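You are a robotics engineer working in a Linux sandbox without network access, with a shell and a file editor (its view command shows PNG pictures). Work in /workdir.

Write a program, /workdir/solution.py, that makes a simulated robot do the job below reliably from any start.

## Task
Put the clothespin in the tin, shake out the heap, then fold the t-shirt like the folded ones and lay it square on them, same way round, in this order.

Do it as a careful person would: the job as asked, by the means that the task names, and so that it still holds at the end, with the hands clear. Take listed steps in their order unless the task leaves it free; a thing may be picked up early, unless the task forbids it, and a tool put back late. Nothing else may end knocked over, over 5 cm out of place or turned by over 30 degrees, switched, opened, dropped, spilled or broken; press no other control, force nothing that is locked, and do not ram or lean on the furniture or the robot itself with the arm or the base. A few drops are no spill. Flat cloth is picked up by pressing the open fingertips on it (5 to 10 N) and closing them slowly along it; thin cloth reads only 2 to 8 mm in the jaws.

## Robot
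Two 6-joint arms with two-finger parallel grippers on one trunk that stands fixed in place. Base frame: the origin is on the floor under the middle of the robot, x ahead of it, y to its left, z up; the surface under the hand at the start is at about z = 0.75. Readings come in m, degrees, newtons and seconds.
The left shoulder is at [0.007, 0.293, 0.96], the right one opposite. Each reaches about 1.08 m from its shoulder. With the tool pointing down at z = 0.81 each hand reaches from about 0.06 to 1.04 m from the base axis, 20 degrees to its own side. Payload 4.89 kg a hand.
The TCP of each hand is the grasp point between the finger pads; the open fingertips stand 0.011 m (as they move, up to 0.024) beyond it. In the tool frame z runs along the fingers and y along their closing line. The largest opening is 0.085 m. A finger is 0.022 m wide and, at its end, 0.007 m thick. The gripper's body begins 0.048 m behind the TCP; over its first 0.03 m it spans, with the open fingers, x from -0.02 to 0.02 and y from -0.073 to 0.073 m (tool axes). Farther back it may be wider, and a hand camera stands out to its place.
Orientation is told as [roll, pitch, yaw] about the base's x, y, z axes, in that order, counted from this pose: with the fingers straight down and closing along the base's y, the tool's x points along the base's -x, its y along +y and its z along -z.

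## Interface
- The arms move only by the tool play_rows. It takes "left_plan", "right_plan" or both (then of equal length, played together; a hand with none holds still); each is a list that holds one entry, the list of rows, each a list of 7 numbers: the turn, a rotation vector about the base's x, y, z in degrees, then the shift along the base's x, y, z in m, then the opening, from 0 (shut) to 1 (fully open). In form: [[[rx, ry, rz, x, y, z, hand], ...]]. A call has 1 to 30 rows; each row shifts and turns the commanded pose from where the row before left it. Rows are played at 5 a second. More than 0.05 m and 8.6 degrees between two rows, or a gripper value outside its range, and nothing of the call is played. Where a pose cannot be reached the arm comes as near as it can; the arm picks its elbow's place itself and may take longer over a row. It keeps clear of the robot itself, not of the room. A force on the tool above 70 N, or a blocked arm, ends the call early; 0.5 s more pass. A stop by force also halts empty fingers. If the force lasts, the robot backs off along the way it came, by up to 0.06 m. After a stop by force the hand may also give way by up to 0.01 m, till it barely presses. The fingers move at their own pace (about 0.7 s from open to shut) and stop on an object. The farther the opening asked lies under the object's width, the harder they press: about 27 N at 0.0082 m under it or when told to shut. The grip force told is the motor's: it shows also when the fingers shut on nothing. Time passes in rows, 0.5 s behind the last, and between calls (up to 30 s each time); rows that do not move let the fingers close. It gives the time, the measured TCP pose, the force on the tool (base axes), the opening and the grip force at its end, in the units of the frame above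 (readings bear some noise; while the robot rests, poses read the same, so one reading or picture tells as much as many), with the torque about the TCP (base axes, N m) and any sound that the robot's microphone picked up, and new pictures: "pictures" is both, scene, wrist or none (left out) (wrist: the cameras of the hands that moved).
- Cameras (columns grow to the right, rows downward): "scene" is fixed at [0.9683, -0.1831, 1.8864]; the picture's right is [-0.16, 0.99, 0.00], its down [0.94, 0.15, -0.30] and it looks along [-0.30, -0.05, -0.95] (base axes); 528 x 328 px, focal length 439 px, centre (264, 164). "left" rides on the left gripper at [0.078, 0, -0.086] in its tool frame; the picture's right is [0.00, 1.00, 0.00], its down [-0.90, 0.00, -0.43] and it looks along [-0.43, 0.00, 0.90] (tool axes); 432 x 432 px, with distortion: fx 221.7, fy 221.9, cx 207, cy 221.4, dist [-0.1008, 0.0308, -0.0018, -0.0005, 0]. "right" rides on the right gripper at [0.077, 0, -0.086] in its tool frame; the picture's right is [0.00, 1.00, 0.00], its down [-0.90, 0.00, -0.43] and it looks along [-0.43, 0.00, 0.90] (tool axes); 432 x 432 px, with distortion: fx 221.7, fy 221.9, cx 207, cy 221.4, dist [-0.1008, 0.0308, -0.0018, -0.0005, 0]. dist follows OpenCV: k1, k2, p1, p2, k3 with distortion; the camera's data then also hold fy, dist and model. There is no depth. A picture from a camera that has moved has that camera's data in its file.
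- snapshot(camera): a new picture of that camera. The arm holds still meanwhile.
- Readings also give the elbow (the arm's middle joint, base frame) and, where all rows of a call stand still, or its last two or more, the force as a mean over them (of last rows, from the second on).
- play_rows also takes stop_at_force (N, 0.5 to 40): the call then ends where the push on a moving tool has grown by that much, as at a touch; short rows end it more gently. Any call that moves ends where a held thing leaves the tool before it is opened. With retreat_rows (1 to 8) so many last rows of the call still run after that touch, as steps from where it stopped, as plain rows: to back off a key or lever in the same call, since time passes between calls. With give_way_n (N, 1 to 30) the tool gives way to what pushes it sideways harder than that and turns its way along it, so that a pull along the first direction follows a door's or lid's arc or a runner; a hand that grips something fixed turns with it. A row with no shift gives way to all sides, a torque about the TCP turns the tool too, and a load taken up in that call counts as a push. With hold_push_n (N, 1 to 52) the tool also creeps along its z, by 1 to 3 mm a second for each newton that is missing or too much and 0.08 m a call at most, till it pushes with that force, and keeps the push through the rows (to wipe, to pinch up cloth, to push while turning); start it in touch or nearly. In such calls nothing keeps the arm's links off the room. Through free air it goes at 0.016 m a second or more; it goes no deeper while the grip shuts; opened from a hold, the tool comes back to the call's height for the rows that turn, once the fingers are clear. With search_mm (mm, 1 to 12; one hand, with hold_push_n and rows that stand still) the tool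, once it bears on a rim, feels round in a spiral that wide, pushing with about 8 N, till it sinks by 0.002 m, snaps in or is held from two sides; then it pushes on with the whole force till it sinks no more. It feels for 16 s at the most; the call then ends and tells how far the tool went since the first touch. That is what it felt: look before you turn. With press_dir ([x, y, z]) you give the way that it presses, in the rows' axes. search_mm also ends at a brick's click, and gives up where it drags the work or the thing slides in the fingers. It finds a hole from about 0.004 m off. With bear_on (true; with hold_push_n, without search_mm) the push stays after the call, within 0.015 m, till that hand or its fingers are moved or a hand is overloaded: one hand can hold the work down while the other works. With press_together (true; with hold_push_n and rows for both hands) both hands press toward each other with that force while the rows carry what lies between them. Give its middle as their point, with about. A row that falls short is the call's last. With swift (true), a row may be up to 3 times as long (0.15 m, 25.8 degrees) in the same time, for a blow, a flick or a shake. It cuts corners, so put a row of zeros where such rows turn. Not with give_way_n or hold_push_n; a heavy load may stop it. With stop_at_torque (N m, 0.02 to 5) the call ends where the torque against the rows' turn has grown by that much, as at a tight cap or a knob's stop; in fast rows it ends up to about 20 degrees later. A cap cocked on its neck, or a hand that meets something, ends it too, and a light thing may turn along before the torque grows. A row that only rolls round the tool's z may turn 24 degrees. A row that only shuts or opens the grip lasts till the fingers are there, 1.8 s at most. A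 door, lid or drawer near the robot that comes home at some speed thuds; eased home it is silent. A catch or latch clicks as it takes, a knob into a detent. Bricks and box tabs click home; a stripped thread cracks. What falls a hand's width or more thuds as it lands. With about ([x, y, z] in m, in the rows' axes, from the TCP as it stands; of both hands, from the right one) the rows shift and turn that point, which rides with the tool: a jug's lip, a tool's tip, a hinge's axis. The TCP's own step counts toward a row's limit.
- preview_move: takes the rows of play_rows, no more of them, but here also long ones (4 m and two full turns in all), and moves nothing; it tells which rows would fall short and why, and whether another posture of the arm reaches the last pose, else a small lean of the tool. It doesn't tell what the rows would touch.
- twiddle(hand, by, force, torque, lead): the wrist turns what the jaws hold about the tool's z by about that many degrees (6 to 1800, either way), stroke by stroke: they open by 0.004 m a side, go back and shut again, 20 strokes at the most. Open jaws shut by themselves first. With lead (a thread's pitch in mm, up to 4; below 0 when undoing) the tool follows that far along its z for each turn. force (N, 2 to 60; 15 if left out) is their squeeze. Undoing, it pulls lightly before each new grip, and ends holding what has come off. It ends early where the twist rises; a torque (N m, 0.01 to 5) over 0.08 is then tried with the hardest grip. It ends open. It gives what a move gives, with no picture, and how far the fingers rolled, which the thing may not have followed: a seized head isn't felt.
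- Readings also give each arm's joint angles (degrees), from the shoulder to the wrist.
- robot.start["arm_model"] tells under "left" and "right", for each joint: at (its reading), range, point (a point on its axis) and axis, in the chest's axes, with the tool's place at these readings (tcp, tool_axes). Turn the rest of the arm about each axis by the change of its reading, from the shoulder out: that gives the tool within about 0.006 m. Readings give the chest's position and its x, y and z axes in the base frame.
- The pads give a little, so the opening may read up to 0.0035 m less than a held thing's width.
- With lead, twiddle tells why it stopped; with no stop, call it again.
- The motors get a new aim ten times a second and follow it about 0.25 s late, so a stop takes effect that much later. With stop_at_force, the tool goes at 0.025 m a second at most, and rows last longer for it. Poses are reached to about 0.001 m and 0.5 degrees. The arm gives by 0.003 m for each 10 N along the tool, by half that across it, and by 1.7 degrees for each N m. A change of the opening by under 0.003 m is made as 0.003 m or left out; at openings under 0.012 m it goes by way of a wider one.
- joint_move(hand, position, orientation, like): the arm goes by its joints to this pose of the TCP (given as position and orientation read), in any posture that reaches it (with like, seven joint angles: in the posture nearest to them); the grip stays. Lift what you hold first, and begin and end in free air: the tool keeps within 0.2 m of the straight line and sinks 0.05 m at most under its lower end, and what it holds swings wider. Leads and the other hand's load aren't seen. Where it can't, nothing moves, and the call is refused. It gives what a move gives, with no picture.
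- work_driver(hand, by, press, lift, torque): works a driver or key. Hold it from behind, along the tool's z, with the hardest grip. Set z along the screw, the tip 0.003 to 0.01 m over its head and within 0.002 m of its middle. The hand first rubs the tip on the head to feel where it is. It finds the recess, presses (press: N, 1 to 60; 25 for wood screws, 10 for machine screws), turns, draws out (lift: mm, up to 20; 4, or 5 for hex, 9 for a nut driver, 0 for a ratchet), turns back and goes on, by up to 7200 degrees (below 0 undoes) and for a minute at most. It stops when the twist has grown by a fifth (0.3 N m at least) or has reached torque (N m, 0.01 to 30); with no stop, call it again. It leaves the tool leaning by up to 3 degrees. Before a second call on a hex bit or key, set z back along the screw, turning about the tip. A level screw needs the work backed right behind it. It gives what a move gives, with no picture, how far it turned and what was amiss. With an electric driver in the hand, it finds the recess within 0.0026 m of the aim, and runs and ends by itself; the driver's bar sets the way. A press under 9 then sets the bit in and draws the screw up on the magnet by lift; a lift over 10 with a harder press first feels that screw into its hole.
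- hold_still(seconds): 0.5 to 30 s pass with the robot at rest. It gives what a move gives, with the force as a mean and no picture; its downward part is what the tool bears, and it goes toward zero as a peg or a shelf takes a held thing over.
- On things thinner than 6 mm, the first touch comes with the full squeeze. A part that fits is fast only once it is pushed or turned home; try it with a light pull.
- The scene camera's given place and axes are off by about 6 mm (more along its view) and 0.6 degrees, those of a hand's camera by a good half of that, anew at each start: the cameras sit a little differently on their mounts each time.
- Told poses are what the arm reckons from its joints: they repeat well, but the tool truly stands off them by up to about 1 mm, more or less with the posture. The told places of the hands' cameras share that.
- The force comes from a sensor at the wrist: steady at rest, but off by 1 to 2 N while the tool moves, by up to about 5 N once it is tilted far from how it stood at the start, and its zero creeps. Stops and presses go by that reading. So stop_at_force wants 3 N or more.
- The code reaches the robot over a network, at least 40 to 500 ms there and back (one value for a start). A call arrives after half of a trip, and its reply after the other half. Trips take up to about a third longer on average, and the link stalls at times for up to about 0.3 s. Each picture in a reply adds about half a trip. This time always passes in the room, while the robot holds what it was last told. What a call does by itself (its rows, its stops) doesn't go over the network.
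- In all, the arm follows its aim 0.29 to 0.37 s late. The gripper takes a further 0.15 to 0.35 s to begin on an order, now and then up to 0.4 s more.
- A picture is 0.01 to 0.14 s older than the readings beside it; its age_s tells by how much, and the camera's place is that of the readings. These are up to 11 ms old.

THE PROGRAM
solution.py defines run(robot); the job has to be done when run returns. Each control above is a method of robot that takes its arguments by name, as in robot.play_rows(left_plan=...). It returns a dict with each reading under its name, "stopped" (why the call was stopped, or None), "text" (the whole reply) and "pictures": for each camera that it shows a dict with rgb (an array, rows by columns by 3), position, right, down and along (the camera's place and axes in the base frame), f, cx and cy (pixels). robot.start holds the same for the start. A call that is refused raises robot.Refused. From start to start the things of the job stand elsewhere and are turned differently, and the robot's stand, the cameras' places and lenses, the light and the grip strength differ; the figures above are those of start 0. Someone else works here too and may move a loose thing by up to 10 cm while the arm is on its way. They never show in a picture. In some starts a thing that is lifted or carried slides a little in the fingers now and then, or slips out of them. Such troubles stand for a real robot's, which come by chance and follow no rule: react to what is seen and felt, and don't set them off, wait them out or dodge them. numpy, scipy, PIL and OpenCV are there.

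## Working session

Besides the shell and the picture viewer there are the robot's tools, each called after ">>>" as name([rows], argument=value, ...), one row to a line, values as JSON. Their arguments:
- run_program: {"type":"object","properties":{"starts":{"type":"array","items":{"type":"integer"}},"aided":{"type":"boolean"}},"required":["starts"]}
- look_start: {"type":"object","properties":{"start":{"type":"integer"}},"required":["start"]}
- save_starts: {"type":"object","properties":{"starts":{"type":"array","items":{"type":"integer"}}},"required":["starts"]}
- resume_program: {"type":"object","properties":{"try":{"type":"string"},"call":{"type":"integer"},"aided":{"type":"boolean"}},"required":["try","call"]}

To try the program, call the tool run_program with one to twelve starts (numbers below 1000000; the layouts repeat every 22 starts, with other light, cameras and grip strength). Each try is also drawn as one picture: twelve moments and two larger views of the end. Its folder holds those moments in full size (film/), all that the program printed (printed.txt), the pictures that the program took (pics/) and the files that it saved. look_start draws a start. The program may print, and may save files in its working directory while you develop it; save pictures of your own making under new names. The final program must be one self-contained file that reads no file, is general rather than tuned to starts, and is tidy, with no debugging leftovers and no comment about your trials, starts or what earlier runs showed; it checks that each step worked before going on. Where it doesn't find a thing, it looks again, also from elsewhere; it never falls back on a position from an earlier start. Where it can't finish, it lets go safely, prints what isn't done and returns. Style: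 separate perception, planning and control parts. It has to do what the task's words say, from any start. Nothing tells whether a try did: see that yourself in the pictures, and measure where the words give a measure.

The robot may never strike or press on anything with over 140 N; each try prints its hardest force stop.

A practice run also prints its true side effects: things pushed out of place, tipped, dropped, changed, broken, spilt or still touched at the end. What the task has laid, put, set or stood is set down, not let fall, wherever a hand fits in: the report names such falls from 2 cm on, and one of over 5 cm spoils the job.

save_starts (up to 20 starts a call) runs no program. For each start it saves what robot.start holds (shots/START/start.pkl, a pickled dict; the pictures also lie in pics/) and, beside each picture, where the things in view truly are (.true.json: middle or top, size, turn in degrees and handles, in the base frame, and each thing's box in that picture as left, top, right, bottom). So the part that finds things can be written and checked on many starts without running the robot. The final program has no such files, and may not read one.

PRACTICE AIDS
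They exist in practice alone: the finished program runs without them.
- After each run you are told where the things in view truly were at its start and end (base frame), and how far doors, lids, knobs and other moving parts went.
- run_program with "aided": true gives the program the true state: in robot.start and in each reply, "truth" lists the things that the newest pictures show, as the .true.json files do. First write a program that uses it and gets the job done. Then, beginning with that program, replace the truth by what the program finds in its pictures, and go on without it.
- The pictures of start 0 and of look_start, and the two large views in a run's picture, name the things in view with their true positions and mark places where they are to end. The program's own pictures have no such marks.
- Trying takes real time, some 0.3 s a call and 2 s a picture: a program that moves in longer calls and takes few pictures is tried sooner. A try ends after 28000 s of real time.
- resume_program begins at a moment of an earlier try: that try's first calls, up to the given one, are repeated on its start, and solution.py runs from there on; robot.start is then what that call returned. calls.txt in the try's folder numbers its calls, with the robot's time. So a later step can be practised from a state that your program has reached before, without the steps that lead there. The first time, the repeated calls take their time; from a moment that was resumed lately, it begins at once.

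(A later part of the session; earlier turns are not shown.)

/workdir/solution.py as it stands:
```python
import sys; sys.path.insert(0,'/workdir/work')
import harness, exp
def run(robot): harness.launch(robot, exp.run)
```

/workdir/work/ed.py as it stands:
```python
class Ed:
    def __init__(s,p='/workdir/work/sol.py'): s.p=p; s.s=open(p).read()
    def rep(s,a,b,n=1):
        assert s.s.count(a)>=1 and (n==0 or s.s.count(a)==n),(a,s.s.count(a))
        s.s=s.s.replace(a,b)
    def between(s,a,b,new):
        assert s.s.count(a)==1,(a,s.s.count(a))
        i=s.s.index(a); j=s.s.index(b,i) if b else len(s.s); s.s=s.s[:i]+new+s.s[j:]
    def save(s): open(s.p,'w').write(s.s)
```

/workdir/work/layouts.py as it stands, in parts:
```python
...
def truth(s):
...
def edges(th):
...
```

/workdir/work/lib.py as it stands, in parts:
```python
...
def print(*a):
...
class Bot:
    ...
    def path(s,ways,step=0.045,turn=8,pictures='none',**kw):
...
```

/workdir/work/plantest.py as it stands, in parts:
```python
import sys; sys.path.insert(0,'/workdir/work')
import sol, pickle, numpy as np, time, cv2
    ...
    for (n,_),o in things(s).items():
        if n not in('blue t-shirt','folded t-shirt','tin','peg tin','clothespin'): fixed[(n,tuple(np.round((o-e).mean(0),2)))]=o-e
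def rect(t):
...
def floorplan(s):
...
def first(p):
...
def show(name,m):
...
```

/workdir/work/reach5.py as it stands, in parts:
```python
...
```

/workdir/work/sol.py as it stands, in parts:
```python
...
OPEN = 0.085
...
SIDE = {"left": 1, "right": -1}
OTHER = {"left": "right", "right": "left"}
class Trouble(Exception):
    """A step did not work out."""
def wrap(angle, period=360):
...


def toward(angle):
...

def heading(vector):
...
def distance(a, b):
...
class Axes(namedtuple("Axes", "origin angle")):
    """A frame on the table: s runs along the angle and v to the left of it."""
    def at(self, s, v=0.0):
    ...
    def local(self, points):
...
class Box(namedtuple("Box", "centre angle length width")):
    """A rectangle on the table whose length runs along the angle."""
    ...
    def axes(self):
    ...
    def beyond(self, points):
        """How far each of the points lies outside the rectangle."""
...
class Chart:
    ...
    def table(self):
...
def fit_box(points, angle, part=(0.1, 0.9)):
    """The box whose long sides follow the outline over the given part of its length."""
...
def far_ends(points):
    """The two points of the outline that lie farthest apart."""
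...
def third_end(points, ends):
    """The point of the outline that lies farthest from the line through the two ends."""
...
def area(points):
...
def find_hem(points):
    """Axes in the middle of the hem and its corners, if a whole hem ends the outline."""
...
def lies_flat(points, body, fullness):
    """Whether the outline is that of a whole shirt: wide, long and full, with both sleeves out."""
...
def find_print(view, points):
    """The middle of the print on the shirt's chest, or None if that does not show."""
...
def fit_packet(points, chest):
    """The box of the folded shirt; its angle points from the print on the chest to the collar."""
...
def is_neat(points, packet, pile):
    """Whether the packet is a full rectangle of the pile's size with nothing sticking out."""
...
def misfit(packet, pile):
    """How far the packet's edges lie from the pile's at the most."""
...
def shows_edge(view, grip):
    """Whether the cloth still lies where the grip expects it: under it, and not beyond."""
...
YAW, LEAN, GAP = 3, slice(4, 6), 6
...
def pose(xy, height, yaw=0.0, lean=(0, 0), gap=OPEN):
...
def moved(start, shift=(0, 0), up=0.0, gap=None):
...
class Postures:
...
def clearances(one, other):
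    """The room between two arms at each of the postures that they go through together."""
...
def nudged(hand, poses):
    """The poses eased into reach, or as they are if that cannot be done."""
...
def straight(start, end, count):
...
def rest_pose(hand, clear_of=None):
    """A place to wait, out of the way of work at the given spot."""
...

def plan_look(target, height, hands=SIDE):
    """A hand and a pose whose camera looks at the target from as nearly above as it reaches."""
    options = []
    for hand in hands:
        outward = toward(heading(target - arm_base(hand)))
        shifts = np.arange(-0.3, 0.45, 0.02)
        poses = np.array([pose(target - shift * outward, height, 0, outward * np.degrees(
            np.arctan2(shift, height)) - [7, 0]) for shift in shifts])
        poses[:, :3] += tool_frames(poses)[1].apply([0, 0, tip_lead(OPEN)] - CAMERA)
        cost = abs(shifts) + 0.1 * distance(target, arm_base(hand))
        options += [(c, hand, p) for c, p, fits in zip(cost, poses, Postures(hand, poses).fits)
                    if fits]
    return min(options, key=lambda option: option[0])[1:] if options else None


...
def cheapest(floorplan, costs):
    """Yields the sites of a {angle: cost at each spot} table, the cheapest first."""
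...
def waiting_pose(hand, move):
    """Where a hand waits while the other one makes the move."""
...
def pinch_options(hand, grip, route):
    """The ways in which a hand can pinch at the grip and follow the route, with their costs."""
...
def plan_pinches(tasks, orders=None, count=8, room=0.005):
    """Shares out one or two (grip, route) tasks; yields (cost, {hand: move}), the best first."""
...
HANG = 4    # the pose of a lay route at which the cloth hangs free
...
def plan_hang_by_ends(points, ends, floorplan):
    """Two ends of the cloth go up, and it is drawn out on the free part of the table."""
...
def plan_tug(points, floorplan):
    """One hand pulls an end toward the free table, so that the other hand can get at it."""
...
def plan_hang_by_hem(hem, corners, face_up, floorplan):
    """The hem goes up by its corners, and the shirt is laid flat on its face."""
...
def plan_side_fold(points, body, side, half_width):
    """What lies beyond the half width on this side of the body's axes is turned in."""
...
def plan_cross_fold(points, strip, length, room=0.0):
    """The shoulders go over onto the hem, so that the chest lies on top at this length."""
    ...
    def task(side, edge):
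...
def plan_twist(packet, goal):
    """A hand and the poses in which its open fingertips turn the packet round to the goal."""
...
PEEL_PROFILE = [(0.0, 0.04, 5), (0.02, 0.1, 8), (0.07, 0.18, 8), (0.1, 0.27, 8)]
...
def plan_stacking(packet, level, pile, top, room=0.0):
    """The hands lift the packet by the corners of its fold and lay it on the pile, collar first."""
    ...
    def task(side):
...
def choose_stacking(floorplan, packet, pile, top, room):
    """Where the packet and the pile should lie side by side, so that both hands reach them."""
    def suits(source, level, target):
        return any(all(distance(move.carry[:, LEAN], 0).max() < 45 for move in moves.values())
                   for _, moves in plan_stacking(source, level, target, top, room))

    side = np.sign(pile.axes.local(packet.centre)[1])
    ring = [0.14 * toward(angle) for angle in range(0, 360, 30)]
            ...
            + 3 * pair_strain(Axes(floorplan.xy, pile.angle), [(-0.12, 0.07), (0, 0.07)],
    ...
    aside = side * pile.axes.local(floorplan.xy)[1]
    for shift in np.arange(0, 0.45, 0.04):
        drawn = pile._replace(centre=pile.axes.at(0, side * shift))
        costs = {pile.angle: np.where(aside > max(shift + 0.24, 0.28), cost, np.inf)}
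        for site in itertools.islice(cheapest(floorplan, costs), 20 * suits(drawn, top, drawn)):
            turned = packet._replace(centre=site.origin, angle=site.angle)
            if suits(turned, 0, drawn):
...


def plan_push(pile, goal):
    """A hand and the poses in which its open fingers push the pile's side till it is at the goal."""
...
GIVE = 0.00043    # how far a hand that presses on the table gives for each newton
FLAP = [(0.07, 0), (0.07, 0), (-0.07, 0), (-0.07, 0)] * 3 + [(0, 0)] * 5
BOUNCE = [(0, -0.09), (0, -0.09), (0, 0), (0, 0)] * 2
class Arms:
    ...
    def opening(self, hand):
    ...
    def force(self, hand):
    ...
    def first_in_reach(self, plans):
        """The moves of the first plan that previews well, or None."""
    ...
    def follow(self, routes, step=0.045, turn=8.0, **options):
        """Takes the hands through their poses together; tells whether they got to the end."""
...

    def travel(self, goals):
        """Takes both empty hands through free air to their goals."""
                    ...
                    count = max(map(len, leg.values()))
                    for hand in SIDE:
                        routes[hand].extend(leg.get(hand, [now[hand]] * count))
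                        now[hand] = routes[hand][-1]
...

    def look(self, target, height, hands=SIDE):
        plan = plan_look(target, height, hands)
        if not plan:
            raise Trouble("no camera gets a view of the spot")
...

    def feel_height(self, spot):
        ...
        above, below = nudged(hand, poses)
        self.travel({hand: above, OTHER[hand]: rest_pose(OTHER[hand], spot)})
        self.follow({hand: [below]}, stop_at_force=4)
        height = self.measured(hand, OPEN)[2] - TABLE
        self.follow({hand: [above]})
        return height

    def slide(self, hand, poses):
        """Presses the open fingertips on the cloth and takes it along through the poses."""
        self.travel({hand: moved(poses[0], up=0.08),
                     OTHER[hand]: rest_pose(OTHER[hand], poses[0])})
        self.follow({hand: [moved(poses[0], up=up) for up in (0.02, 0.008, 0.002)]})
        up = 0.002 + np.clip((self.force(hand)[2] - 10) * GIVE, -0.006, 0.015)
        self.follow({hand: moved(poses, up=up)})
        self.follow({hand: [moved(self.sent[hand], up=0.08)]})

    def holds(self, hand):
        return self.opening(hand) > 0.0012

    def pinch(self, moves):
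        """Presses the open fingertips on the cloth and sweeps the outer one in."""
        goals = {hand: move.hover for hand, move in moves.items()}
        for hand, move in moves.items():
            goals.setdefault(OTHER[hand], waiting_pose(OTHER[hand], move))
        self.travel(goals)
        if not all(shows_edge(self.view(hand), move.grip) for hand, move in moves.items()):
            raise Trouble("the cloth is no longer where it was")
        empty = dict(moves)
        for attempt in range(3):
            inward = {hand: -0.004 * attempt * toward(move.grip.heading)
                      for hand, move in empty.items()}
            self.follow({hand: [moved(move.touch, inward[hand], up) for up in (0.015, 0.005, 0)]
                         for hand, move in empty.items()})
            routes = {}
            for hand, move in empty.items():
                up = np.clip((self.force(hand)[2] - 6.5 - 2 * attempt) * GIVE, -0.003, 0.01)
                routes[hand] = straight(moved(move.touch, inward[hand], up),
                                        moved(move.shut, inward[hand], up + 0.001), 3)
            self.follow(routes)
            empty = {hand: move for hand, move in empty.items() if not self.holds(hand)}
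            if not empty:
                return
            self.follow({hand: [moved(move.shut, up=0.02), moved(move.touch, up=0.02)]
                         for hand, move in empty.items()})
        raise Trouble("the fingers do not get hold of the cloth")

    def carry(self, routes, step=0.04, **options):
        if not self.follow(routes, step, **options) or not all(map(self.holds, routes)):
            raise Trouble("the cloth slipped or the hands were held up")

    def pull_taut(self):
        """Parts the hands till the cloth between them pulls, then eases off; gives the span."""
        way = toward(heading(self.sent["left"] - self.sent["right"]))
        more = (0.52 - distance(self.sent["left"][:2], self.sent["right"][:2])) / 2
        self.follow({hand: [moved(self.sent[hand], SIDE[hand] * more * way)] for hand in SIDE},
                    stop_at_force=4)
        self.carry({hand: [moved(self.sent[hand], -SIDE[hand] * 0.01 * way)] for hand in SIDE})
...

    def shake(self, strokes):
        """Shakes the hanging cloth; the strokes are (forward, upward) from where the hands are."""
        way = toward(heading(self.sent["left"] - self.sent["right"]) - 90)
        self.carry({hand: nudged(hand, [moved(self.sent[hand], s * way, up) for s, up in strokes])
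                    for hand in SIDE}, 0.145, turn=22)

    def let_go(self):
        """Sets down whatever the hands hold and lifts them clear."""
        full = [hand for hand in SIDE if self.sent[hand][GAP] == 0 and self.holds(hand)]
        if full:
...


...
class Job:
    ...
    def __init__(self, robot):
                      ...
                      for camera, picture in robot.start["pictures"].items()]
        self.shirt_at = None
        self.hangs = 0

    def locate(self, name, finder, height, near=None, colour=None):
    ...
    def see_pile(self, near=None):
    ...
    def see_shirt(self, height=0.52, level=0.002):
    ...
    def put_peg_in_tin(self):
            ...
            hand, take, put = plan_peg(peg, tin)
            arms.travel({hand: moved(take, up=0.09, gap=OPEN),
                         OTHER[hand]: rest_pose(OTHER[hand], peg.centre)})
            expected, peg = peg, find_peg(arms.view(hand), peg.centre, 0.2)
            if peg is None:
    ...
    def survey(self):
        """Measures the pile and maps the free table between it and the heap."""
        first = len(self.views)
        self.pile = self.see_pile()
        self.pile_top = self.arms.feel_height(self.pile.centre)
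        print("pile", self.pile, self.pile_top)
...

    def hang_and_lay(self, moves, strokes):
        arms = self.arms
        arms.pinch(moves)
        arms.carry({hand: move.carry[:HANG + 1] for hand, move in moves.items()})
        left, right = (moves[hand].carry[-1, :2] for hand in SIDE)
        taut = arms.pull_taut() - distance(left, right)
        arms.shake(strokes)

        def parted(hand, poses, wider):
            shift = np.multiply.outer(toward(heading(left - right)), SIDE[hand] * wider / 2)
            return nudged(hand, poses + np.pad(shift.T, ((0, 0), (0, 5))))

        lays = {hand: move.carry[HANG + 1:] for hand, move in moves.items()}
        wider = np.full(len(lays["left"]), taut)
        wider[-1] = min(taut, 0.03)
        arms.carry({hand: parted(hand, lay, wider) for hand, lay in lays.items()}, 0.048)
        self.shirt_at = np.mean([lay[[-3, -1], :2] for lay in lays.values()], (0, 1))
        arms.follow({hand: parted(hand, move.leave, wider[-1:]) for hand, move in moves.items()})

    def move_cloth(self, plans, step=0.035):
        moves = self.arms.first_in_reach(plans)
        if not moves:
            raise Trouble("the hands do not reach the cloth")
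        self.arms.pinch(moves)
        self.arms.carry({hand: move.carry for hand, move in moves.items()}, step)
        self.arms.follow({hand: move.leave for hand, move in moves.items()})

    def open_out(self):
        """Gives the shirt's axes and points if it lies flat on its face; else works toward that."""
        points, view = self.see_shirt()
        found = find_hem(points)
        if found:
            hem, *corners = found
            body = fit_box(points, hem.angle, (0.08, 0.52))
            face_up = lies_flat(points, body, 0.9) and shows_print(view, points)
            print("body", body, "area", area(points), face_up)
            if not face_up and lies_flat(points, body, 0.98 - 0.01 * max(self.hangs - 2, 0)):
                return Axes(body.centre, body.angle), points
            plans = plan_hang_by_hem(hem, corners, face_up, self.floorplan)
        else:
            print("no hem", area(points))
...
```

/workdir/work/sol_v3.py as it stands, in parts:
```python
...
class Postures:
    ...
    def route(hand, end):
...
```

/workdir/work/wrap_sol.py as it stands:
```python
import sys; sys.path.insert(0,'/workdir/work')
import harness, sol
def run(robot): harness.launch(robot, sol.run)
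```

```bash
cd /workdir; cat > work/reach4.py <<'EOF'
import sys; sys.path.insert(0,'/workdir/work')
from plantest import *
sol.plan_pinches=lambda tasks,*a: tasks
names=sum([[n]*k for n,k in zip('base sh shc upper fore kn wr hand cam fing'.split(),(3,3,1,6,8,3,3,5,1,2))],[])
for s in map(int,sys.argv[1:]):
    th=truth(s); T=th['folded t-shirt']; e=np.array(edges(th))
    pile=Box(np.array(T['centre'][:2])+(0,0.04),T['yaw']+90,0.229,0.189)
    for px in (0.17,0.25):
        pk=Box(np.array([e[0]+px,e[1]-0.54]),pile.angle,0.226,0.18)
        tasks=plan_stacking(pk,0,pile,0.042)
        opts=[list(itertools.islice(pinch_options(h,*t),30)) for h,t in zip(('left','right'),tasks)]
        if all(opts):
            a,b=max(((a,b) for a in opts[0] for b in opts[1]),key=lambda p:clearances(p[0][2],p[1][2]).min())
            c=clearances(a[2],b[2]); k=c.argmin(); (A,ra),(B,rb)=a[2].balls,b[2].balls
            d=distance(A[k][:,None],B[k][None])-ra[:,None]-rb; i,j=np.unravel_index(d.argmin(),d.shape)
            print(s,px,(c*1000).round(),names[i],A[k][i],names[j],B[k][j])
EOF
python3 work/reach4.py 8 6 12 21 14; cat work/fitc.py; cat work/probe2.py
```

```text
8 0.17 [ -5.  -5. -17. -17. -17. -17. -17. -17.  -8.  42.  37.  17.  -7. -21. -16. -11.  -5. -23.  -8.] kn [ 0.28 -0.35  1.07] upper [ 0.15 -0.32  1.09]
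8 0.25 [ -5.  -5. -17. -17. -17. -17. -17. -17.  -1.  42.  37.  17.  -7. -21. -16. -11.  -5. -23.  -8.] kn [ 0.28 -0.35  1.07] upper [ 0.15 -0.32  1.09]
6 0.17 [ 35.  35.  30.  30.  30.  30.  30.  28.  74. 117. 115.  97.  68.   6.   4.   2.   0. -25. -31.] kn [ 0.29 -0.35  1.09] upper [ 0.17 -0.34  1.09]
6 0.25 [  1.   1. -12. -12. -12. -12. -12.   2.  44. 103. 100.  72.  45.   6.   4.   2.   0. -25. -31.] kn [ 0.29 -0.35  1.09] upper [ 0.17 -0.34  1.09]
12 0.17 [ -5.  -5. -17. -17. -17. -17. -17. -17.  -4.  46.  41.  17.  -3. -35. -38. -40. -45. -67. -54.] kn [ 0.24 -0.36  1.07] upper [ 0.16 -0.33  1.09]
12 0.25 [ 43.  43.  30.  30.  30.  30.  30.  30.  54.  84.  82.  52.  11. -35. -38. -40. -45. -67. -54.] kn [ 0.24 -0.36  1.07] upper [ 0.16 -0.33  1.09]
21 0.17 [43. 43. 30. 30. 30. 30. 30. 30. 33. 61. 56. 25. 15.  7.  7.  1.  0. -9.  0.] wr [ 0.32 -0.34  1.09] kn [ 0.27 -0.41  1.07]
21 0.25 [12. 12.  2.  2.  2.  2.  2.  2.  9. 32. 24.  6.  2.  2.  2.  1.  0. -9.  0.] wr [ 0.32 -0.34  1.09] kn [ 0.27 -0.41  1.07]
14 0.17 [ -5.  -5. -17. -17. -17. -17. -17. -17. -17.   3.  -0. -17. -17. -58. -61. -63. -67. -91. -67.] kn [ 0.19 -0.29  1.07] upper [ 0.13 -0.3   1.08]
14 0.25 [ -5.  -5. -17. -17. -17. -17. -17. -17. -17.   3.  -0. -17. -17. -58. -61. -63. -67. -91. -67.] kn [ 0.19 -0.29  1.07] upper [ 0.13 -0.3   1.08]
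import sys; sys.path.insert(0,'/workdir/work')
import pickle,re,numpy as np,sol,collections
from sol import *
res=pickle.load(open('/workdir/work/probe2.pkl','rb'))
D=[];cnt=collections.Counter()
for A,B,a,L,t in res:
    if 'REFUSED' in t: cnt['ref']+=1; continue
    ms=re.findall(r'(\w+) hand would fall short: row ([\d, ]+).*?\(row (\d+): ([^;]*);',t)
    if not ms: cnt['none']+=1; D.append((A,B,a,L,None)); continue
    k,why,h=min((int(m[1].split(',')[0]),m[3],m[0]) for m in ms)
    if 'other arm' not in why: cnt[why]+=1; continue
    if k<=3: cnt['early%d'%k]+=1; continue
    cnt['ok']+=1; D.append((A,B,a,L,k-4))
if __name__=='__main__':
    print(cnt); print([r[4][:260] for r in res[:3]])
    names=['base','sh','upper','fore','kn1','kn2','hand','cam','fing']
    rows=[]
    for A,B,a,L,k in D:
        pa,pb=Postures(A,a[None]),Postures(B,L); (ca,ra),(cb,rb)=pa.balls,pb.balls
        M=distance(ca[:,:,None],cb[:,None])-ra[:,None]-rb; idx=np.repeat(np.arange(9),[l[3] for l in pa.limbs])
        kk=len(L)-1 if k is None else k
        i,j=np.unravel_index(M[kk].argmin(),M[kk].shape); rows.append((tuple(sorted((names[idx[i]],names[idx[j]]))),M[kk].min(),k is None))
    g=collections.defaultdict(list)
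    for p,c,n in rows: g[p].append(c)
    for p,c in sorted(g.items(),key=lambda x:-len(x[1])): print(p,len(c),np.percentile(c,[0,25,50,75,100]).round(3))
import sol, numpy as np, pickle, time
from sol import *
def samples(n,seed):
    rng=np.random.default_rng(seed); out=[]
    def rnd(hand,xy):
        l=rng.choice([0,0,15,30,42])*toward(rng.uniform(-180,180))
        h=rng.choice([0.01,0.01,0.08,0.15,0.3,0.43])
        e=eased(hand,[pose(xy,h,unwound(hand,xy,rng.uniform(-180,180)),l,rng.choice([0,0.045,OPEN]))])
        return None if e is None else e[0]
    while len(out)<n:
        A,B=rng.permutation(list(SIDE))
        xy=np.array([rng.uniform(0.28,0.98),rng.uniform(-0.55,0.55)])
        a=rnd(A,xy); b=rnd(B,xy+rng.normal(0,1,2)*[0.17,0.08]+[0,-0.03*SIDE[B]])
        if a is None or b is None: continue
        far=b.copy(); far[1]+=SIDE[B]*0.4; far[0]+=rng.normal(0,0.08); far[2]+=rng.uniform(0,0.15)
        L=straight(far,b,80); P=Postures(B,L)
        if not P.fits.all(): continue
        pa=Postures(A,a[None]); (ca,ra),(cb,rb)=pa.balls,P.balls
        c=(distance(ca[:,:,None],cb[:,None])-ra[:,None]-rb).min((1,2))
        if c[0]<0.11 or c.min()>-0.03: continue
        i0=np.argmax(c<0.11); i1=np.argmax(c<-0.03)
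        out.append((A,B,a,np.vstack([L[i0],straight(L[i0],L[i1],25)])))
    return out
def run(robot):
    arms=Arms(robot); res=[]; t0=time.time()
    for A,B,a,L in samples(330,1):
        away=rest_pose(B,a); away[1]=np.clip(away[1],-0.85,0.85)
        routes={A:[rest_pose(A),a,a]+[a]*len(L),B:[away,away,moved(L[0],(0,SIDE[B]*0.05))]+list(L)}
        rows=arms.rows(routes,5,400)[1]
        try: t=robot.preview_move(**{h+'_plan':[r.tolist()] for h,r in rows.items()})['text']
        except robot.Refused as e: t='REFUSED '+str(e)
        res.append((A,B,a,L,t)); pickle.dump(res,open('/workdir/work/probe2.pkl','wb'))
        if time.time()-t0>420: break
```

```bash
cd /workdir; python3 - <<'EOF'
import sys; sys.path.insert(0,'work')
from ed import Ed
e=Ed()
e.rep('''# `keeps` tells for each pose how much of the grip's turn is added to them.
Route = namedtuple("Route", "poses keeps")''','''# `keeps` tells for each pose how much of the grip's turn is added to them. The lean that the
# hand has at the pinch falls off by the share `fade` from pose to pose.
Route = namedtuple("Route", "poses keeps fade", defaults=(1 / 6,))''')
e.rep('''        carry[:, LEAN] += shut[LEAN] * np.maximum(1 - np.arange(1, len(carry) + 1) / 6, 0)[:, None]
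''','''        shares = np.maximum(1 - route.fade * np.arange(1, len(carry) + 1), 0)
        carry[:, LEAN] += np.outer(shares, shut[LEAN])
''')
e.rep("return grip, Route(poses, np.ones(len(poses)))\n\n    return plan_pinches([task(1)","return grip, Route(poses, np.ones(len(poses)), 0)\n\n    return plan_pinches([task(1)")
e.rep("tuple(-side * turn for turn in (0, 15, 30, 45)), level + 0.004)","(0, -20 * side), level + 0.004)")
e.save()
EOF
(python3 work/reach5.py 0 1 2 3 4 5 6 7 8 9 10 > work/pt1.txt 2>&1 &  python3 work/reach5.py 11 12 13 14 15 16 17 18 19 20 21 > work/pt2.txt 2>&1; wait); cat work/pt1.txt work/pt2.txt
```

```text
0 to[ 0.17 -0.41] D0.20 T:l+0,l10,e41/r+0,l0,e25 1s | to[ 0.17 -0.41] D0.20 T:l+0,l10,e41/r+0,l0,e25 1s |
1 to[ 0.16 -0.29] D0.32 T:l+0,l10,e44/r+0,l0,e25 1s | to[ 0.16 -0.29] D0.32 T:l+0,l10,e44/r+0,l0,e25 2s |
2 to[ 0.17 -0.54] D0.04 T:l+0,l10,e37/r+0,l0,e25 0s | to[ 0.17 -0.54] D0.04 T:l+0,l10,e37/r+0,l0,e25 0s |
3 FAIL there is no place where both hands reach the shirt and the pile 1s | FAIL there is no place where both hands reach the shirt and the pile 1s |
4 to[ 0.19 -0.57] D0.04 T:l-20,l10,e30/r+0,l10,e13 1s | to[ 0.19 -0.57] D0.04 T:l-20,l10,e30/r+0,l10,e13 1s |
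5 to[ 0.17 -0.54] D0.00 T:l+0,l10,e27/r+0,l0,e15 0s | to[ 0.17 -0.54] D0.00 T:l+0,l10,e27/r+0,l0,e15 0s |
6 to[ 0.17 -0.54] D0.08 T:l-20,l28,e44/r-0,l20,e32 2s | to[ 0.23 -0.58] D0.08 T:l-20,l28,e44/r-0,l20,e32 17s |
7 to[ 0.17 -0.54] D0.00 T:l+0,l20,e35/r+0,l10,e27 0s | to[ 0.17 -0.54] D0.00 T:l+0,l20,e35/r+0,l10,e27 1s |
8 to[ 0.17 -0.54] D0.00 T:l-20,l28,e40/r+0,l0,e25 1s | to[ 0.17 -0.54] D0.00 T:l-20,l28,e40/r+0,l0,e25 1s |
9 to[ 0.17 -0.55] D0.00 T:l-0,l0,e25/r-0,l0,e25 0s | to[ 0.17 -0.55] D0.00 T:l-0,l0,e25/r-0,l0,e25 0s |
10 to[ 0.17 -0.49] D0.16 T:l+0,l10,e37/r+0,l0,e25 4s | to[ 0.17 -0.49] D0.16 T:l+0,l10,e37/r+0,l0,e25 4s |
11 to[ 0.17 -0.52] D0.12 T:l+0,l10,e42/r-0,l0,e25 1s | to[ 0.17 -0.52] D0.12 T:l+0,l10,e42/r-0,l0,e25 1s |
12 to[ 0.17 -0.54] D0.04 T:l-20,l28,e35/r+0,l28,e30 17s | to[ 0.17 -0.54] D0.08 T:l-20,l28,e30/r+0,l0,e19 35s |
13 to[ 0.17 -0.54] D0.08 T:l+0,l10,e39/r-0,l0,e25 1s | to[ 0.17 -0.54] D0.08 T:l+0,l10,e39/r-0,l0,e25 1s |
14 to[ 0.17 -0.54] D0.08 T:l-20,l28,e30/r+0,l0,e10 34s | to[ 0.17 -0.54] D0.08 T:l-20,l28,e30/r+0,l0,e10 32s |
15 to[ 0.17 -0.51] D0.00 T:l+0,l0,e25/r+0,l0,e25 0s | to[ 0.17 -0.51] D0.00 T:l+0,l0,e25/r+0,l0,e25 0s |
16 to[ 0.17 -0.54] D0.00 T:l+0,l0,e25/r+0,l0,e25 0s | to[ 0.17 -0.54] D0.00 T:l+0,l0,e25/r+0,l0,e25 0s |
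17 to[ 0.17 -0.54] D0.00 T:l+0,l10,e34/r+0,l0,e25 0s | to[ 0.17 -0.54] D0.00 T:l+0,l10,e34/r+0,l0,e25 0s |
18 to[ 0.17 -0.54] D0.00 T:l+0,l0,e25/r+0,l0,e25 0s | to[ 0.17 -0.54] D0.00 T:l+0,l0,e25/r+0,l0,e25 0s |
19 to[ 0.17 -0.54] D0.00 T:l+0,l0,e25/r+0,l0,e21 0s | to[ 0.17 -0.54] D0.00 T:l+0,l0,e25/r+0,l0,e21 0s |
20 to[ 0.19 -0.57] D0.00 T:l-0,l0,e25/r-0,l0,e25 0s | to[ 0.19 -0.57] D0.00 T:l-0,l0,e25/r-0,l0,e25 0s |
21 to[ 0.16 -0.5 ] D0.00 T:l+0,l10,e27/r+0,l0,e25 0s | to[ 0.16 -0.5 ] D0.00 T:l+0,l10,e27/r+0,l0,e25 0s |
```

```bash
cd /workdir; cat > work/reach6.py <<'EOF'
import sys; sys.path.insert(0,'/workdir/work')
from plantest import *
for s in map(int,sys.argv[1:]):
    f,th,e=floorplan(s); T=th['folded t-shirt']; pile=Box(np.array(T['centre'][:2]),T['yaw']+90,0.229,0.189)
    for dx in (-0.04,-0.02,0,0.02,0.05):
        out=[]
        for dy in (0.12,0.16,0.2,0.24,0.28,0.32):
            dr=pile._replace(centre=pile.centre+(dx,dy)); pk=Box(np.array([e[0]+0.24,dr.centre[1]+0.25]),pile.angle,0.226,0.18)
            out.append(show('',first(plan_stacking(pk,0,dr,0.042,0.012)))+('*' if first(plan_stacking(dr,0.042,dr,0.042,0.012)) else ''))
        print(s,dx,*out)
EOF
python3 work/reach6.py 3 4; cat work/probe.py | head -40
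```

```text
3 -0.04 :FAIL :FAIL :FAIL :l+0,l0,e11/r+0,l0,e10 :l+0,l0,e11/r+0,l0,e10 :l+0,l0,e11/r+0,l0,e10
3 -0.02 :FAIL :FAIL :l+0,l10,e14/r+0,l10,e13 :l+0,l10,e14/r+0,l0,e10 :l+0,l0,e10/r+0,l10,e14 :l+0,l0,e10/r+0,l0,e21
3 0 :FAIL :l+0,l10,e27/r+0,l10,e13 :l+0,l10,e27/r+0,l0,e10* :l+0,l10,e27/r+0,l0,e10* :l+0,l0,e25/r+0,l10,e14* :l+0,l0,e25/r+0,l0,e22*
3 0.02 :FAIL :l+0,l10,e27/r+0,l0,e10* :l+0,l10,e27/r+0,l0,e10* :l+0,l10,e27/r+0,l0,e11* :l+0,l0,e25/r+0,l10,e14* :l+0,l0,e25/r+0,l0,e23*
3 0.05 :l+0,l10,e27/r+0,l0,e10* :l+0,l10,e27/r+0,l0,e10* :l+0,l10,e27/r+0,l0,e10* :l+0,l0,e25/r+0,l0,e13* :l+0,l0,e25/r+0,l0,e20* :l+0,l0,e25/r+0,l0,e25*
4 -0.04 :l-0,l0,e10/r+0,l0,e10 :l-0,l0,e10/r-0,l0,e10 :l-0,l10,e14/r-0,l10,e14 :l-20,l20,e19/r-0,l0,e10 :l-20,l20,e19/r-0,l0,e10 :l-20,l20,e19/r-0,l0,e10
4 -0.02 :l-0,l0,e20/r+0,l0,e10 :l-0,l0,e20/r-0,l0,e10 :l-0,l10,e20/r-0,l10,e14 :l-20,l20,e19/r-0,l0,e10* :l-20,l20,e19/r-0,l0,e10* :l-20,l20,e19/r-0,l0,e10*
4 0 :l-0,l0,e25/r+0,l0,e21* :l-0,l0,e25/r-0,l0,e25* :l-0,l10,e27/r-0,l10,e27* :l-0,l20,e32/r-0,l20,e32* :l-20,l20,e19/r-0,l0,e25* :l-20,l20,e19/r-0,l0,e25*
4 0.02 :l-0,l0,e25/r+0,l0,e22* :l-0,l0,e25/r-0,l0,e25* :l-0,l10,e27/r-0,l10,e27* :l-0,l20,e32/r-0,l20,e32* :l-20,l20,e19/r-0,l0,e25* :l-20,l20,e19/r-0,l0,e25*
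4 0.05 :l-0,l0,e25/r+0,l0,e25* :l-0,l0,e25/r-0,l0,e25* :l-0,l10,e27/r-0,l10,e27* :l-0,l20,e32/r-0,l20,e32* :l-20,l20,e19/r-0,l0,e25* :l-20,l20,e19/r-0,l0,e25*
import sol, numpy as np, re, pickle
from sol import *
def run(robot):
    arms=Arms(robot); out=[]
    for y in (0.2,0.1,0.03,-0.08):
      for yaw in (0,-60,-120,-180,60):
        for lean in (0,25,-20):
            a=pose((0.42,y),0.03,yaw,(lean,0),0); b=a.copy(); b[0]=0.06
            far=pose((0.5,-0.75),0.3)
            R=arms.rows({'left':[rest_pose('left'),a,b],'right':[far]*3},1.0,150)[1]
            t=robot._r.preview_move(**{h+'_plan':[r.tolist()] for h,r in R.items()})['text']
            out.append((a,len(R['left']),t))
    pickle.dump(out,open('/workdir/work/probe.pkl','wb'))
```

```bash
cd /workdir; python3 - <<'EOF'
import sys; sys.path.insert(0,'work')
from ed import Ed
e=Ed()
e.rep('''    for shift in np.arange(0, 0.45, 0.04):
        drawn = pile._replace(centre=pile.axes.at(0, side * shift))
        costs = {pile.angle: np.where(aside > max(shift + 0.24, 0.28), cost, np.inf)}
        for site in itertools.islice(cheapest(floorplan, costs), 20 * suits(drawn, top, drawn)):
''','''    for shift, angle in itertools.product(np.arange(0, 0.45, 0.04), (pile.angle, pile.angle / 3)):
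        drawn = pile._replace(centre=Axes(pile.centre, angle).at(0, side * shift))
        costs = {pile.angle: np.where(aside > max(shift + 0.24, 0.28), cost, np.inf)}
        for site in itertools.islice(cheapest(floorplan, costs), 12 * suits(drawn, top, drawn)):
''')
e.rep("(pile.angle, pile.angle / 3)","(pile.angle, 0)")
# ---- control
e.between('    def slide(self, hand, poses):','    def holds(self','''    def slide(self, hand, poses):
        """Presses the open fingertips on the cloth and takes it along through the poses."""
        self.approach(hand, moved(poses[0], up=0.08))
        self.draw({hand: [moved(poses[0], up=up) for up in (0.02, 0.008, 0.002)]})
        up = 0.002 + np.clip((self.force(hand)[2] - 10) * GIVE, -0.006, 0.015)
        self.draw({hand: moved(poses, up=up)})
        self.draw({hand: [moved(self.sent[hand], up=0.08)]})

    def push(self, hand, poses):
        """Comes down with care at the second pose, then goes through the others."""
        self.approach(hand, poses[0])
        if not self.follow({hand: poses[1:2]}, stop_at_force=6):
            raise Trouble("there is no room for the fingers beside the pile")
        self.draw({hand: poses[2:]}, 0.025)

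''')
e.rep('''    def look(self, target, height, hands=SIDE):
        plan = plan_look(target, height, hands)
''','''    def approach(self, hand, goal):
        self.travel({hand: goal, OTHER[hand]: rest_pose(OTHER[hand], goal)})

    def look(self, target, height):
        plan = plan_look(target, height)
''')
e.rep("def plan_look(target, height, hands=SIDE):","def plan_look(target, height):")
e.rep("    for hand in hands:\n        outward = toward(heading(target","    for hand in SIDE:\n        outward = toward(heading(target")
e.rep("        self.travel({hand: above, OTHER[hand]: rest_pose(OTHER[hand], spot)})\n","        self.approach(hand, above)\n")
e.rep('''        self.follow({hand: [above]})
        return height''','''        self.draw({hand: [above]})
        return height''')
e.rep('''    def travel(self, goals):''','''    def draw(self, routes, step=0.045):
        """Follows the routes to their ends, even if something slips from the fingers on the way."""
        for _ in range(4):
            if self.follow(routes, step):
                return
            if "left the tool" not in (self.reply["stopped"] or ""):
                break
            misses = sum(distance(np.array(route)[:, :3], self.sent[hand][:3])
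                         for hand, route in routes.items())
            routes = {hand: route[misses.argmin():] for hand, route in routes.items()}
        raise Trouble("the hands were held up")

    def travel(self, goals):''')
e.between('    def holds(self','    def shake(self','''    def holds(self, hand):
        return self.sent[hand][GAP] == 0 and self.opening(hand) > 0.0009

    def pinch(self, moves, least=0.0012):
        """Presses the open fingertips on the cloth and sweeps the outer one in."""
        goals = {hand: move.hover for hand, move in moves.items()}
        for hand, move in moves.items():
            goals.setdefault(OTHER[hand], waiting_pose(OTHER[hand], move))
        self.travel(goals)
        if not all(shows_edge(self.view(hand), move.grip) for hand, move in moves.items()):
            raise Trouble("the cloth is no longer where it was")
        empty = dict(moves)
        for attempt in range(3):
            inward = {hand: -0.004 * attempt * toward(move.grip.heading)
                      for hand, move in empty.items()}
            self.draw({hand: [moved(move.touch, inward[hand], up) for up in (0.015, 0.005, 0)]
                       for hand, move in empty.items()})
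            routes = {}
            for hand, move in empty.items():
                up = np.clip((self.force(hand)[2] - 6.5 - 2 * attempt) * GIVE, -0.003, 0.01)
                routes[hand] = straight(moved(move.touch, inward[hand], up),
                                        moved(move.shut, inward[hand], up + 0.001), 3)
            self.draw(routes)
            empty = {hand: move for hand, move in empty.items()
                     if self.opening(hand) < (0.0012 if attempt else least)}
            if not empty:
                return
            self.draw({hand: [moved(move.touch, inward[hand], up) for up in (0.008, 0.02)]
                       for hand, move in empty.items()})
        raise Trouble("the fingers do not get hold of the cloth")

    def carry(self, routes, step=0.04):
        if not self.follow(routes, step) or not all(map(self.holds, routes)):
            raise Trouble("the load slipped or the hands were held up")

    def pull_taut(self):
        """Parts the hands till the cloth between them pulls, then eases off; gives the span."""
        way = toward(heading(self.sent["left"] - self.sent["right"]))
        more = (0.52 - distance(self.sent["left"][:2], self.sent["right"][:2])) / 2
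        self.follow({hand: [moved(self.sent[hand], SIDE[hand] * more * way)] for hand in SIDE},
                    stop_at_force=3)
        self.draw({hand: [moved(self.sent[hand], -SIDE[hand] * 0.01 * way)] for hand in SIDE})
        return distance(self.sent["left"][:2], self.sent["right"][:2])

''')
e.rep('''        self.carry({hand: nudged(hand, [moved(self.sent[hand], s * way, up) for s, up in strokes])
                    for hand in SIDE}, 0.145, turn=22)''','''        self.follow({hand: nudged(hand, [moved(self.sent[hand], s * way, up) for s, up in strokes])
                     for hand in SIDE}, 0.145, 22)''')
e.rep("full = [hand for hand in SIDE if self.sent[hand][GAP] == 0 and self.holds(hand)]","full = list(filter(self.holds, SIDE))")
# ---- job
e.rep('''        self.shirt_at = None
        self.hangs = 0
''','''        self.pile = self.pile_home = self.pile_top = self.floorplan = self.shirt_at = None
        self.hangs = []
''')
e.rep('''            arms.travel({hand: moved(take, up=0.09, gap=OPEN),
                         OTHER[hand]: rest_pose(OTHER[hand], peg.centre)})
''','''            arms.approach(hand, moved(take, up=0.09, gap=OPEN))
''')
e.rep('''        self.pile = self.see_pile()
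''','''        self.pile = self.pile_home = self.see_pile()
''')
e.between('    def hang_and_lay(',None,'''    def hang_and_lay(self, moves, strokes):
        """Lifts the cloth, shakes it out and draws it down on the table."""
        arms = self.arms
        arms.pinch(moves, 0.0018)
        arms.draw({hand: move.carry[:HANG + 1] for hand, move in moves.items()}, 0.04)
        left, right = (moves[hand].carry[-1, :2] for hand in SIDE)
        taut = 0
        if all(map(arms.holds, SIDE)):
            taut = arms.pull_taut() - distance(left, right)
        if all(map(arms.holds, SIDE)):
            arms.shake(strokes)

        def parted(hand, poses, wider):
            shift = np.multiply.outer(toward(heading(left - right)), SIDE[hand] * wider / 2)
            return nudged(hand, poses + np.pad(shift.T, ((0, 0), (0, 5))))

        lays = {hand: move.carry[HANG + 1:] for hand, move in moves.items()}
        wider = np.full(len(lays["left"]), taut if all(map(arms.holds, SIDE)) else -0.1)
        wider[-1] = min(wider[-1], 0.03)
        self.shirt_at = np.mean([lay[[-3, -1], :2] for lay in lays.values()], (0, 1))
        arms.draw({hand: parted(hand, lay, wider) for hand, lay in lays.items()}, 0.048)
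        arms.draw({hand: parted(hand, move.leave, wider[-1:]) for hand, move in moves.items()})

    def move_cloth(self, plans):
        moves = self.arms.first_in_reach(plans)
        if not moves:
            raise Trouble("the hands do not reach the cloth")
        self.arms.pinch(moves)
        self.arms.draw({hand: move.carry for hand, move in moves.items()}, 0.035)
        self.arms.draw({hand: move.leave for hand, move in moves.items()})

    def open_out(self):
        """Gives the shirt's box and points if it lies flat on its face; else works toward that."""
        points, view = self.see_shirt()
        found = find_hem(points)
        print("area", area(points), "hem", found and found[0])
        if found and (self.hangs[-1:] != ["hem"] or area(points) > 0.112):
            hem, *corners = found
            body = fit_box(points, hem.angle, (0.08, 0.52))
            face_up = area(points) > 0.112 and find_print(view, points) is not None
            again = self.hangs.count("hem")
            print("body", body, area(points) / body.length / body.width, face_up)
            if not face_up and lies_flat(points, body, max(0.99 - 0.01 * again, 0.95)):
                return body, points
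            kind, strokes = "hem", FLAP + BOUNCE if again % 2 else BOUNCE
            plans = plan_hang_by_hem(hem, corners, face_up, self.floorplan)
        else:
            ends, again = far_ends(points), self.hangs.count("ends")
            if again >= 2:
                ends[again % 2] = third_end(points, ends)
            kind, strokes = "ends", FLAP
            plans = plan_hang_by_ends(points, ends, self.floorplan)
        moves = self.arms.first_in_reach(plans)
        if moves:
            self.hangs.append(kind)
            self.hang_and_lay(moves, strokes)
        else:
            self.move_cloth(plan_tug(points, self.floorplan))
        return None

    def fold_side(self, body, points, side):
        """Turns in one side with its sleeve; gives the points that the shirt covers then."""
        half_width = self.pile.width / 2 - 0.01
        for tolerance in (0.014, 0.014, 0.018, 0.022):
            self.move_cloth(plan_side_fold(points, body.axes, side, half_width))
            points, _ = self.see_shirt(level=0.008)
            bulge = np.percentile(side * body.axes.local(points)[1], 99.7) - half_width
            print("bulge", bulge)
            if bulge < tolerance:
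                return points
        raise Trouble("a side does not stay folded")

    def fold(self):
        body, points = self.attempt(self.open_out, 12)
        self.hangs = []
        for side in (1, -1):
            points = self.fold_side(body, points, side)
        strip = fit_box(points, body.angle)
        print("strip", strip, area(points) / strip.length / strip.width)
        if abs(strip.width - self.pile.width) > 0.025 or strip.length < body.length - 0.03:
            raise Trouble("the sides are not folded straight")
        self.move_cloth(plan_cross_fold(points, strip, self.pile.length - 0.003))
        self.shirt_at = strip.axes.at(-0.12)

    def see_packet(self, level=0.0):
        """Measures the folded shirt, which has to be neat and to lie chest up."""
        points, view = self.see_shirt(0.4, level + 0.018)
        chest = find_print(view, points)
        packet = None if chest is None else fit_packet(points, chest)
        if packet:
            print("packet", packet, area(points) / packet.length / packet.width,
                  np.percentile(packet.beyond(points), 99.9))
        if not packet or not is_neat(points, packet, self.pile):
            raise Trouble("the t-shirt is not folded neatly")
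        return packet

    def shift_pile(self, goal):
        self.arms.push(*plan_push(self.pile, goal))
        self.pile = goal

    def line_up(self):
        """Turns the packet and draws the pile nearer till both hands can stack; gives the moves."""
        for room in (0.008, 0.008, 0.016, 0.024, 0.024):
            packet = self.see_packet()
            pile = self.pile = self.see_pile(self.pile.centre)
            print("pile", pile)
            if abs(wrap(packet.angle - pile.angle)) < 15:
                moves = self.arms.first_in_reach(plan_stacking(packet, 0, pile, self.pile_top))
                if moves:
                    return moves
            turned, drawn = choose_stacking(self.floorplan, packet, pile, self.pile_top, room)
            if misfit(packet, turned) > 0.015:
                self.shirt_at = turned.centre
                self.arms.slide(*plan_twist(packet, turned))
            if misfit(pile, drawn) > 0.015:
                self.shift_pile(drawn)
        raise Trouble("the hands do not reach both the t-shirt and the pile")

    def transfer(self, moves):
        """Lifts the packet onto the pile; if it slips, it is laid back on the table instead."""
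        arms = self.arms
        arms.pinch(moves, 0.003)
        lifted = len(PEEL_PROFILE) + 2
        try:
            arms.carry({hand: move.carry[:lifted] for hand, move in moves.items()}, 0.03)
        except Trouble:
            arms.draw({hand: move.carry[len(PEEL_PROFILE) - 1::-1] for hand, move in moves.items()})
            raise
        self.shirt_at = self.pile.centre
        arms.draw({hand: move.carry[lifted:] for hand, move in moves.items()}, 0.03)
        arms.draw({hand: move.leave for hand, move in moves.items()})

    def fold_and_stack(self):
        self.fold()
        self.transfer(self.line_up())
        packet = self.see_packet(self.pile_top)
        print("misfit", misfit(packet, self.pile))
        return True

    def tidy_up(self):
        """Pushes the pile back to its place and takes the hands clear."""
        if self.pile and misfit(self.pile, self.pile_home) > 0.03:
            self.shift_pile(self.pile_home)
            self.shirt_at = self.pile.centre
            self.see_packet(self.pile_top)
        self.arms.travel({hand: rest_pose(hand) for hand in SIDE})


def run(robot):
    job = Job(robot)
    job.attempt(job.put_peg_in_tin, 4)
    job.survey()
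    job.attempt(job.fold_and_stack, 1)
    job.tidy_up()
''')
e.save()
EOF
python3 work/reach5.py 3; cp work/wrap_sol.py solution.py; echo "{162+22:dict(ONE_HAND=True)}" > work/variants.txt; python3 -c "
for s in (177,174,179,184,187,176): print(s,s%22)"
```

```text
3 to[ 0.19 -0.43] D0.20 T:l+0,l0,e25/r+0,l0,e10 1s | to[ 0.19 -0.43] D0.20 T:l+0,l0,e25/r+0,l0,e10 1s |
177 1
174 20
179 3
184 8
187 11
176 0
```

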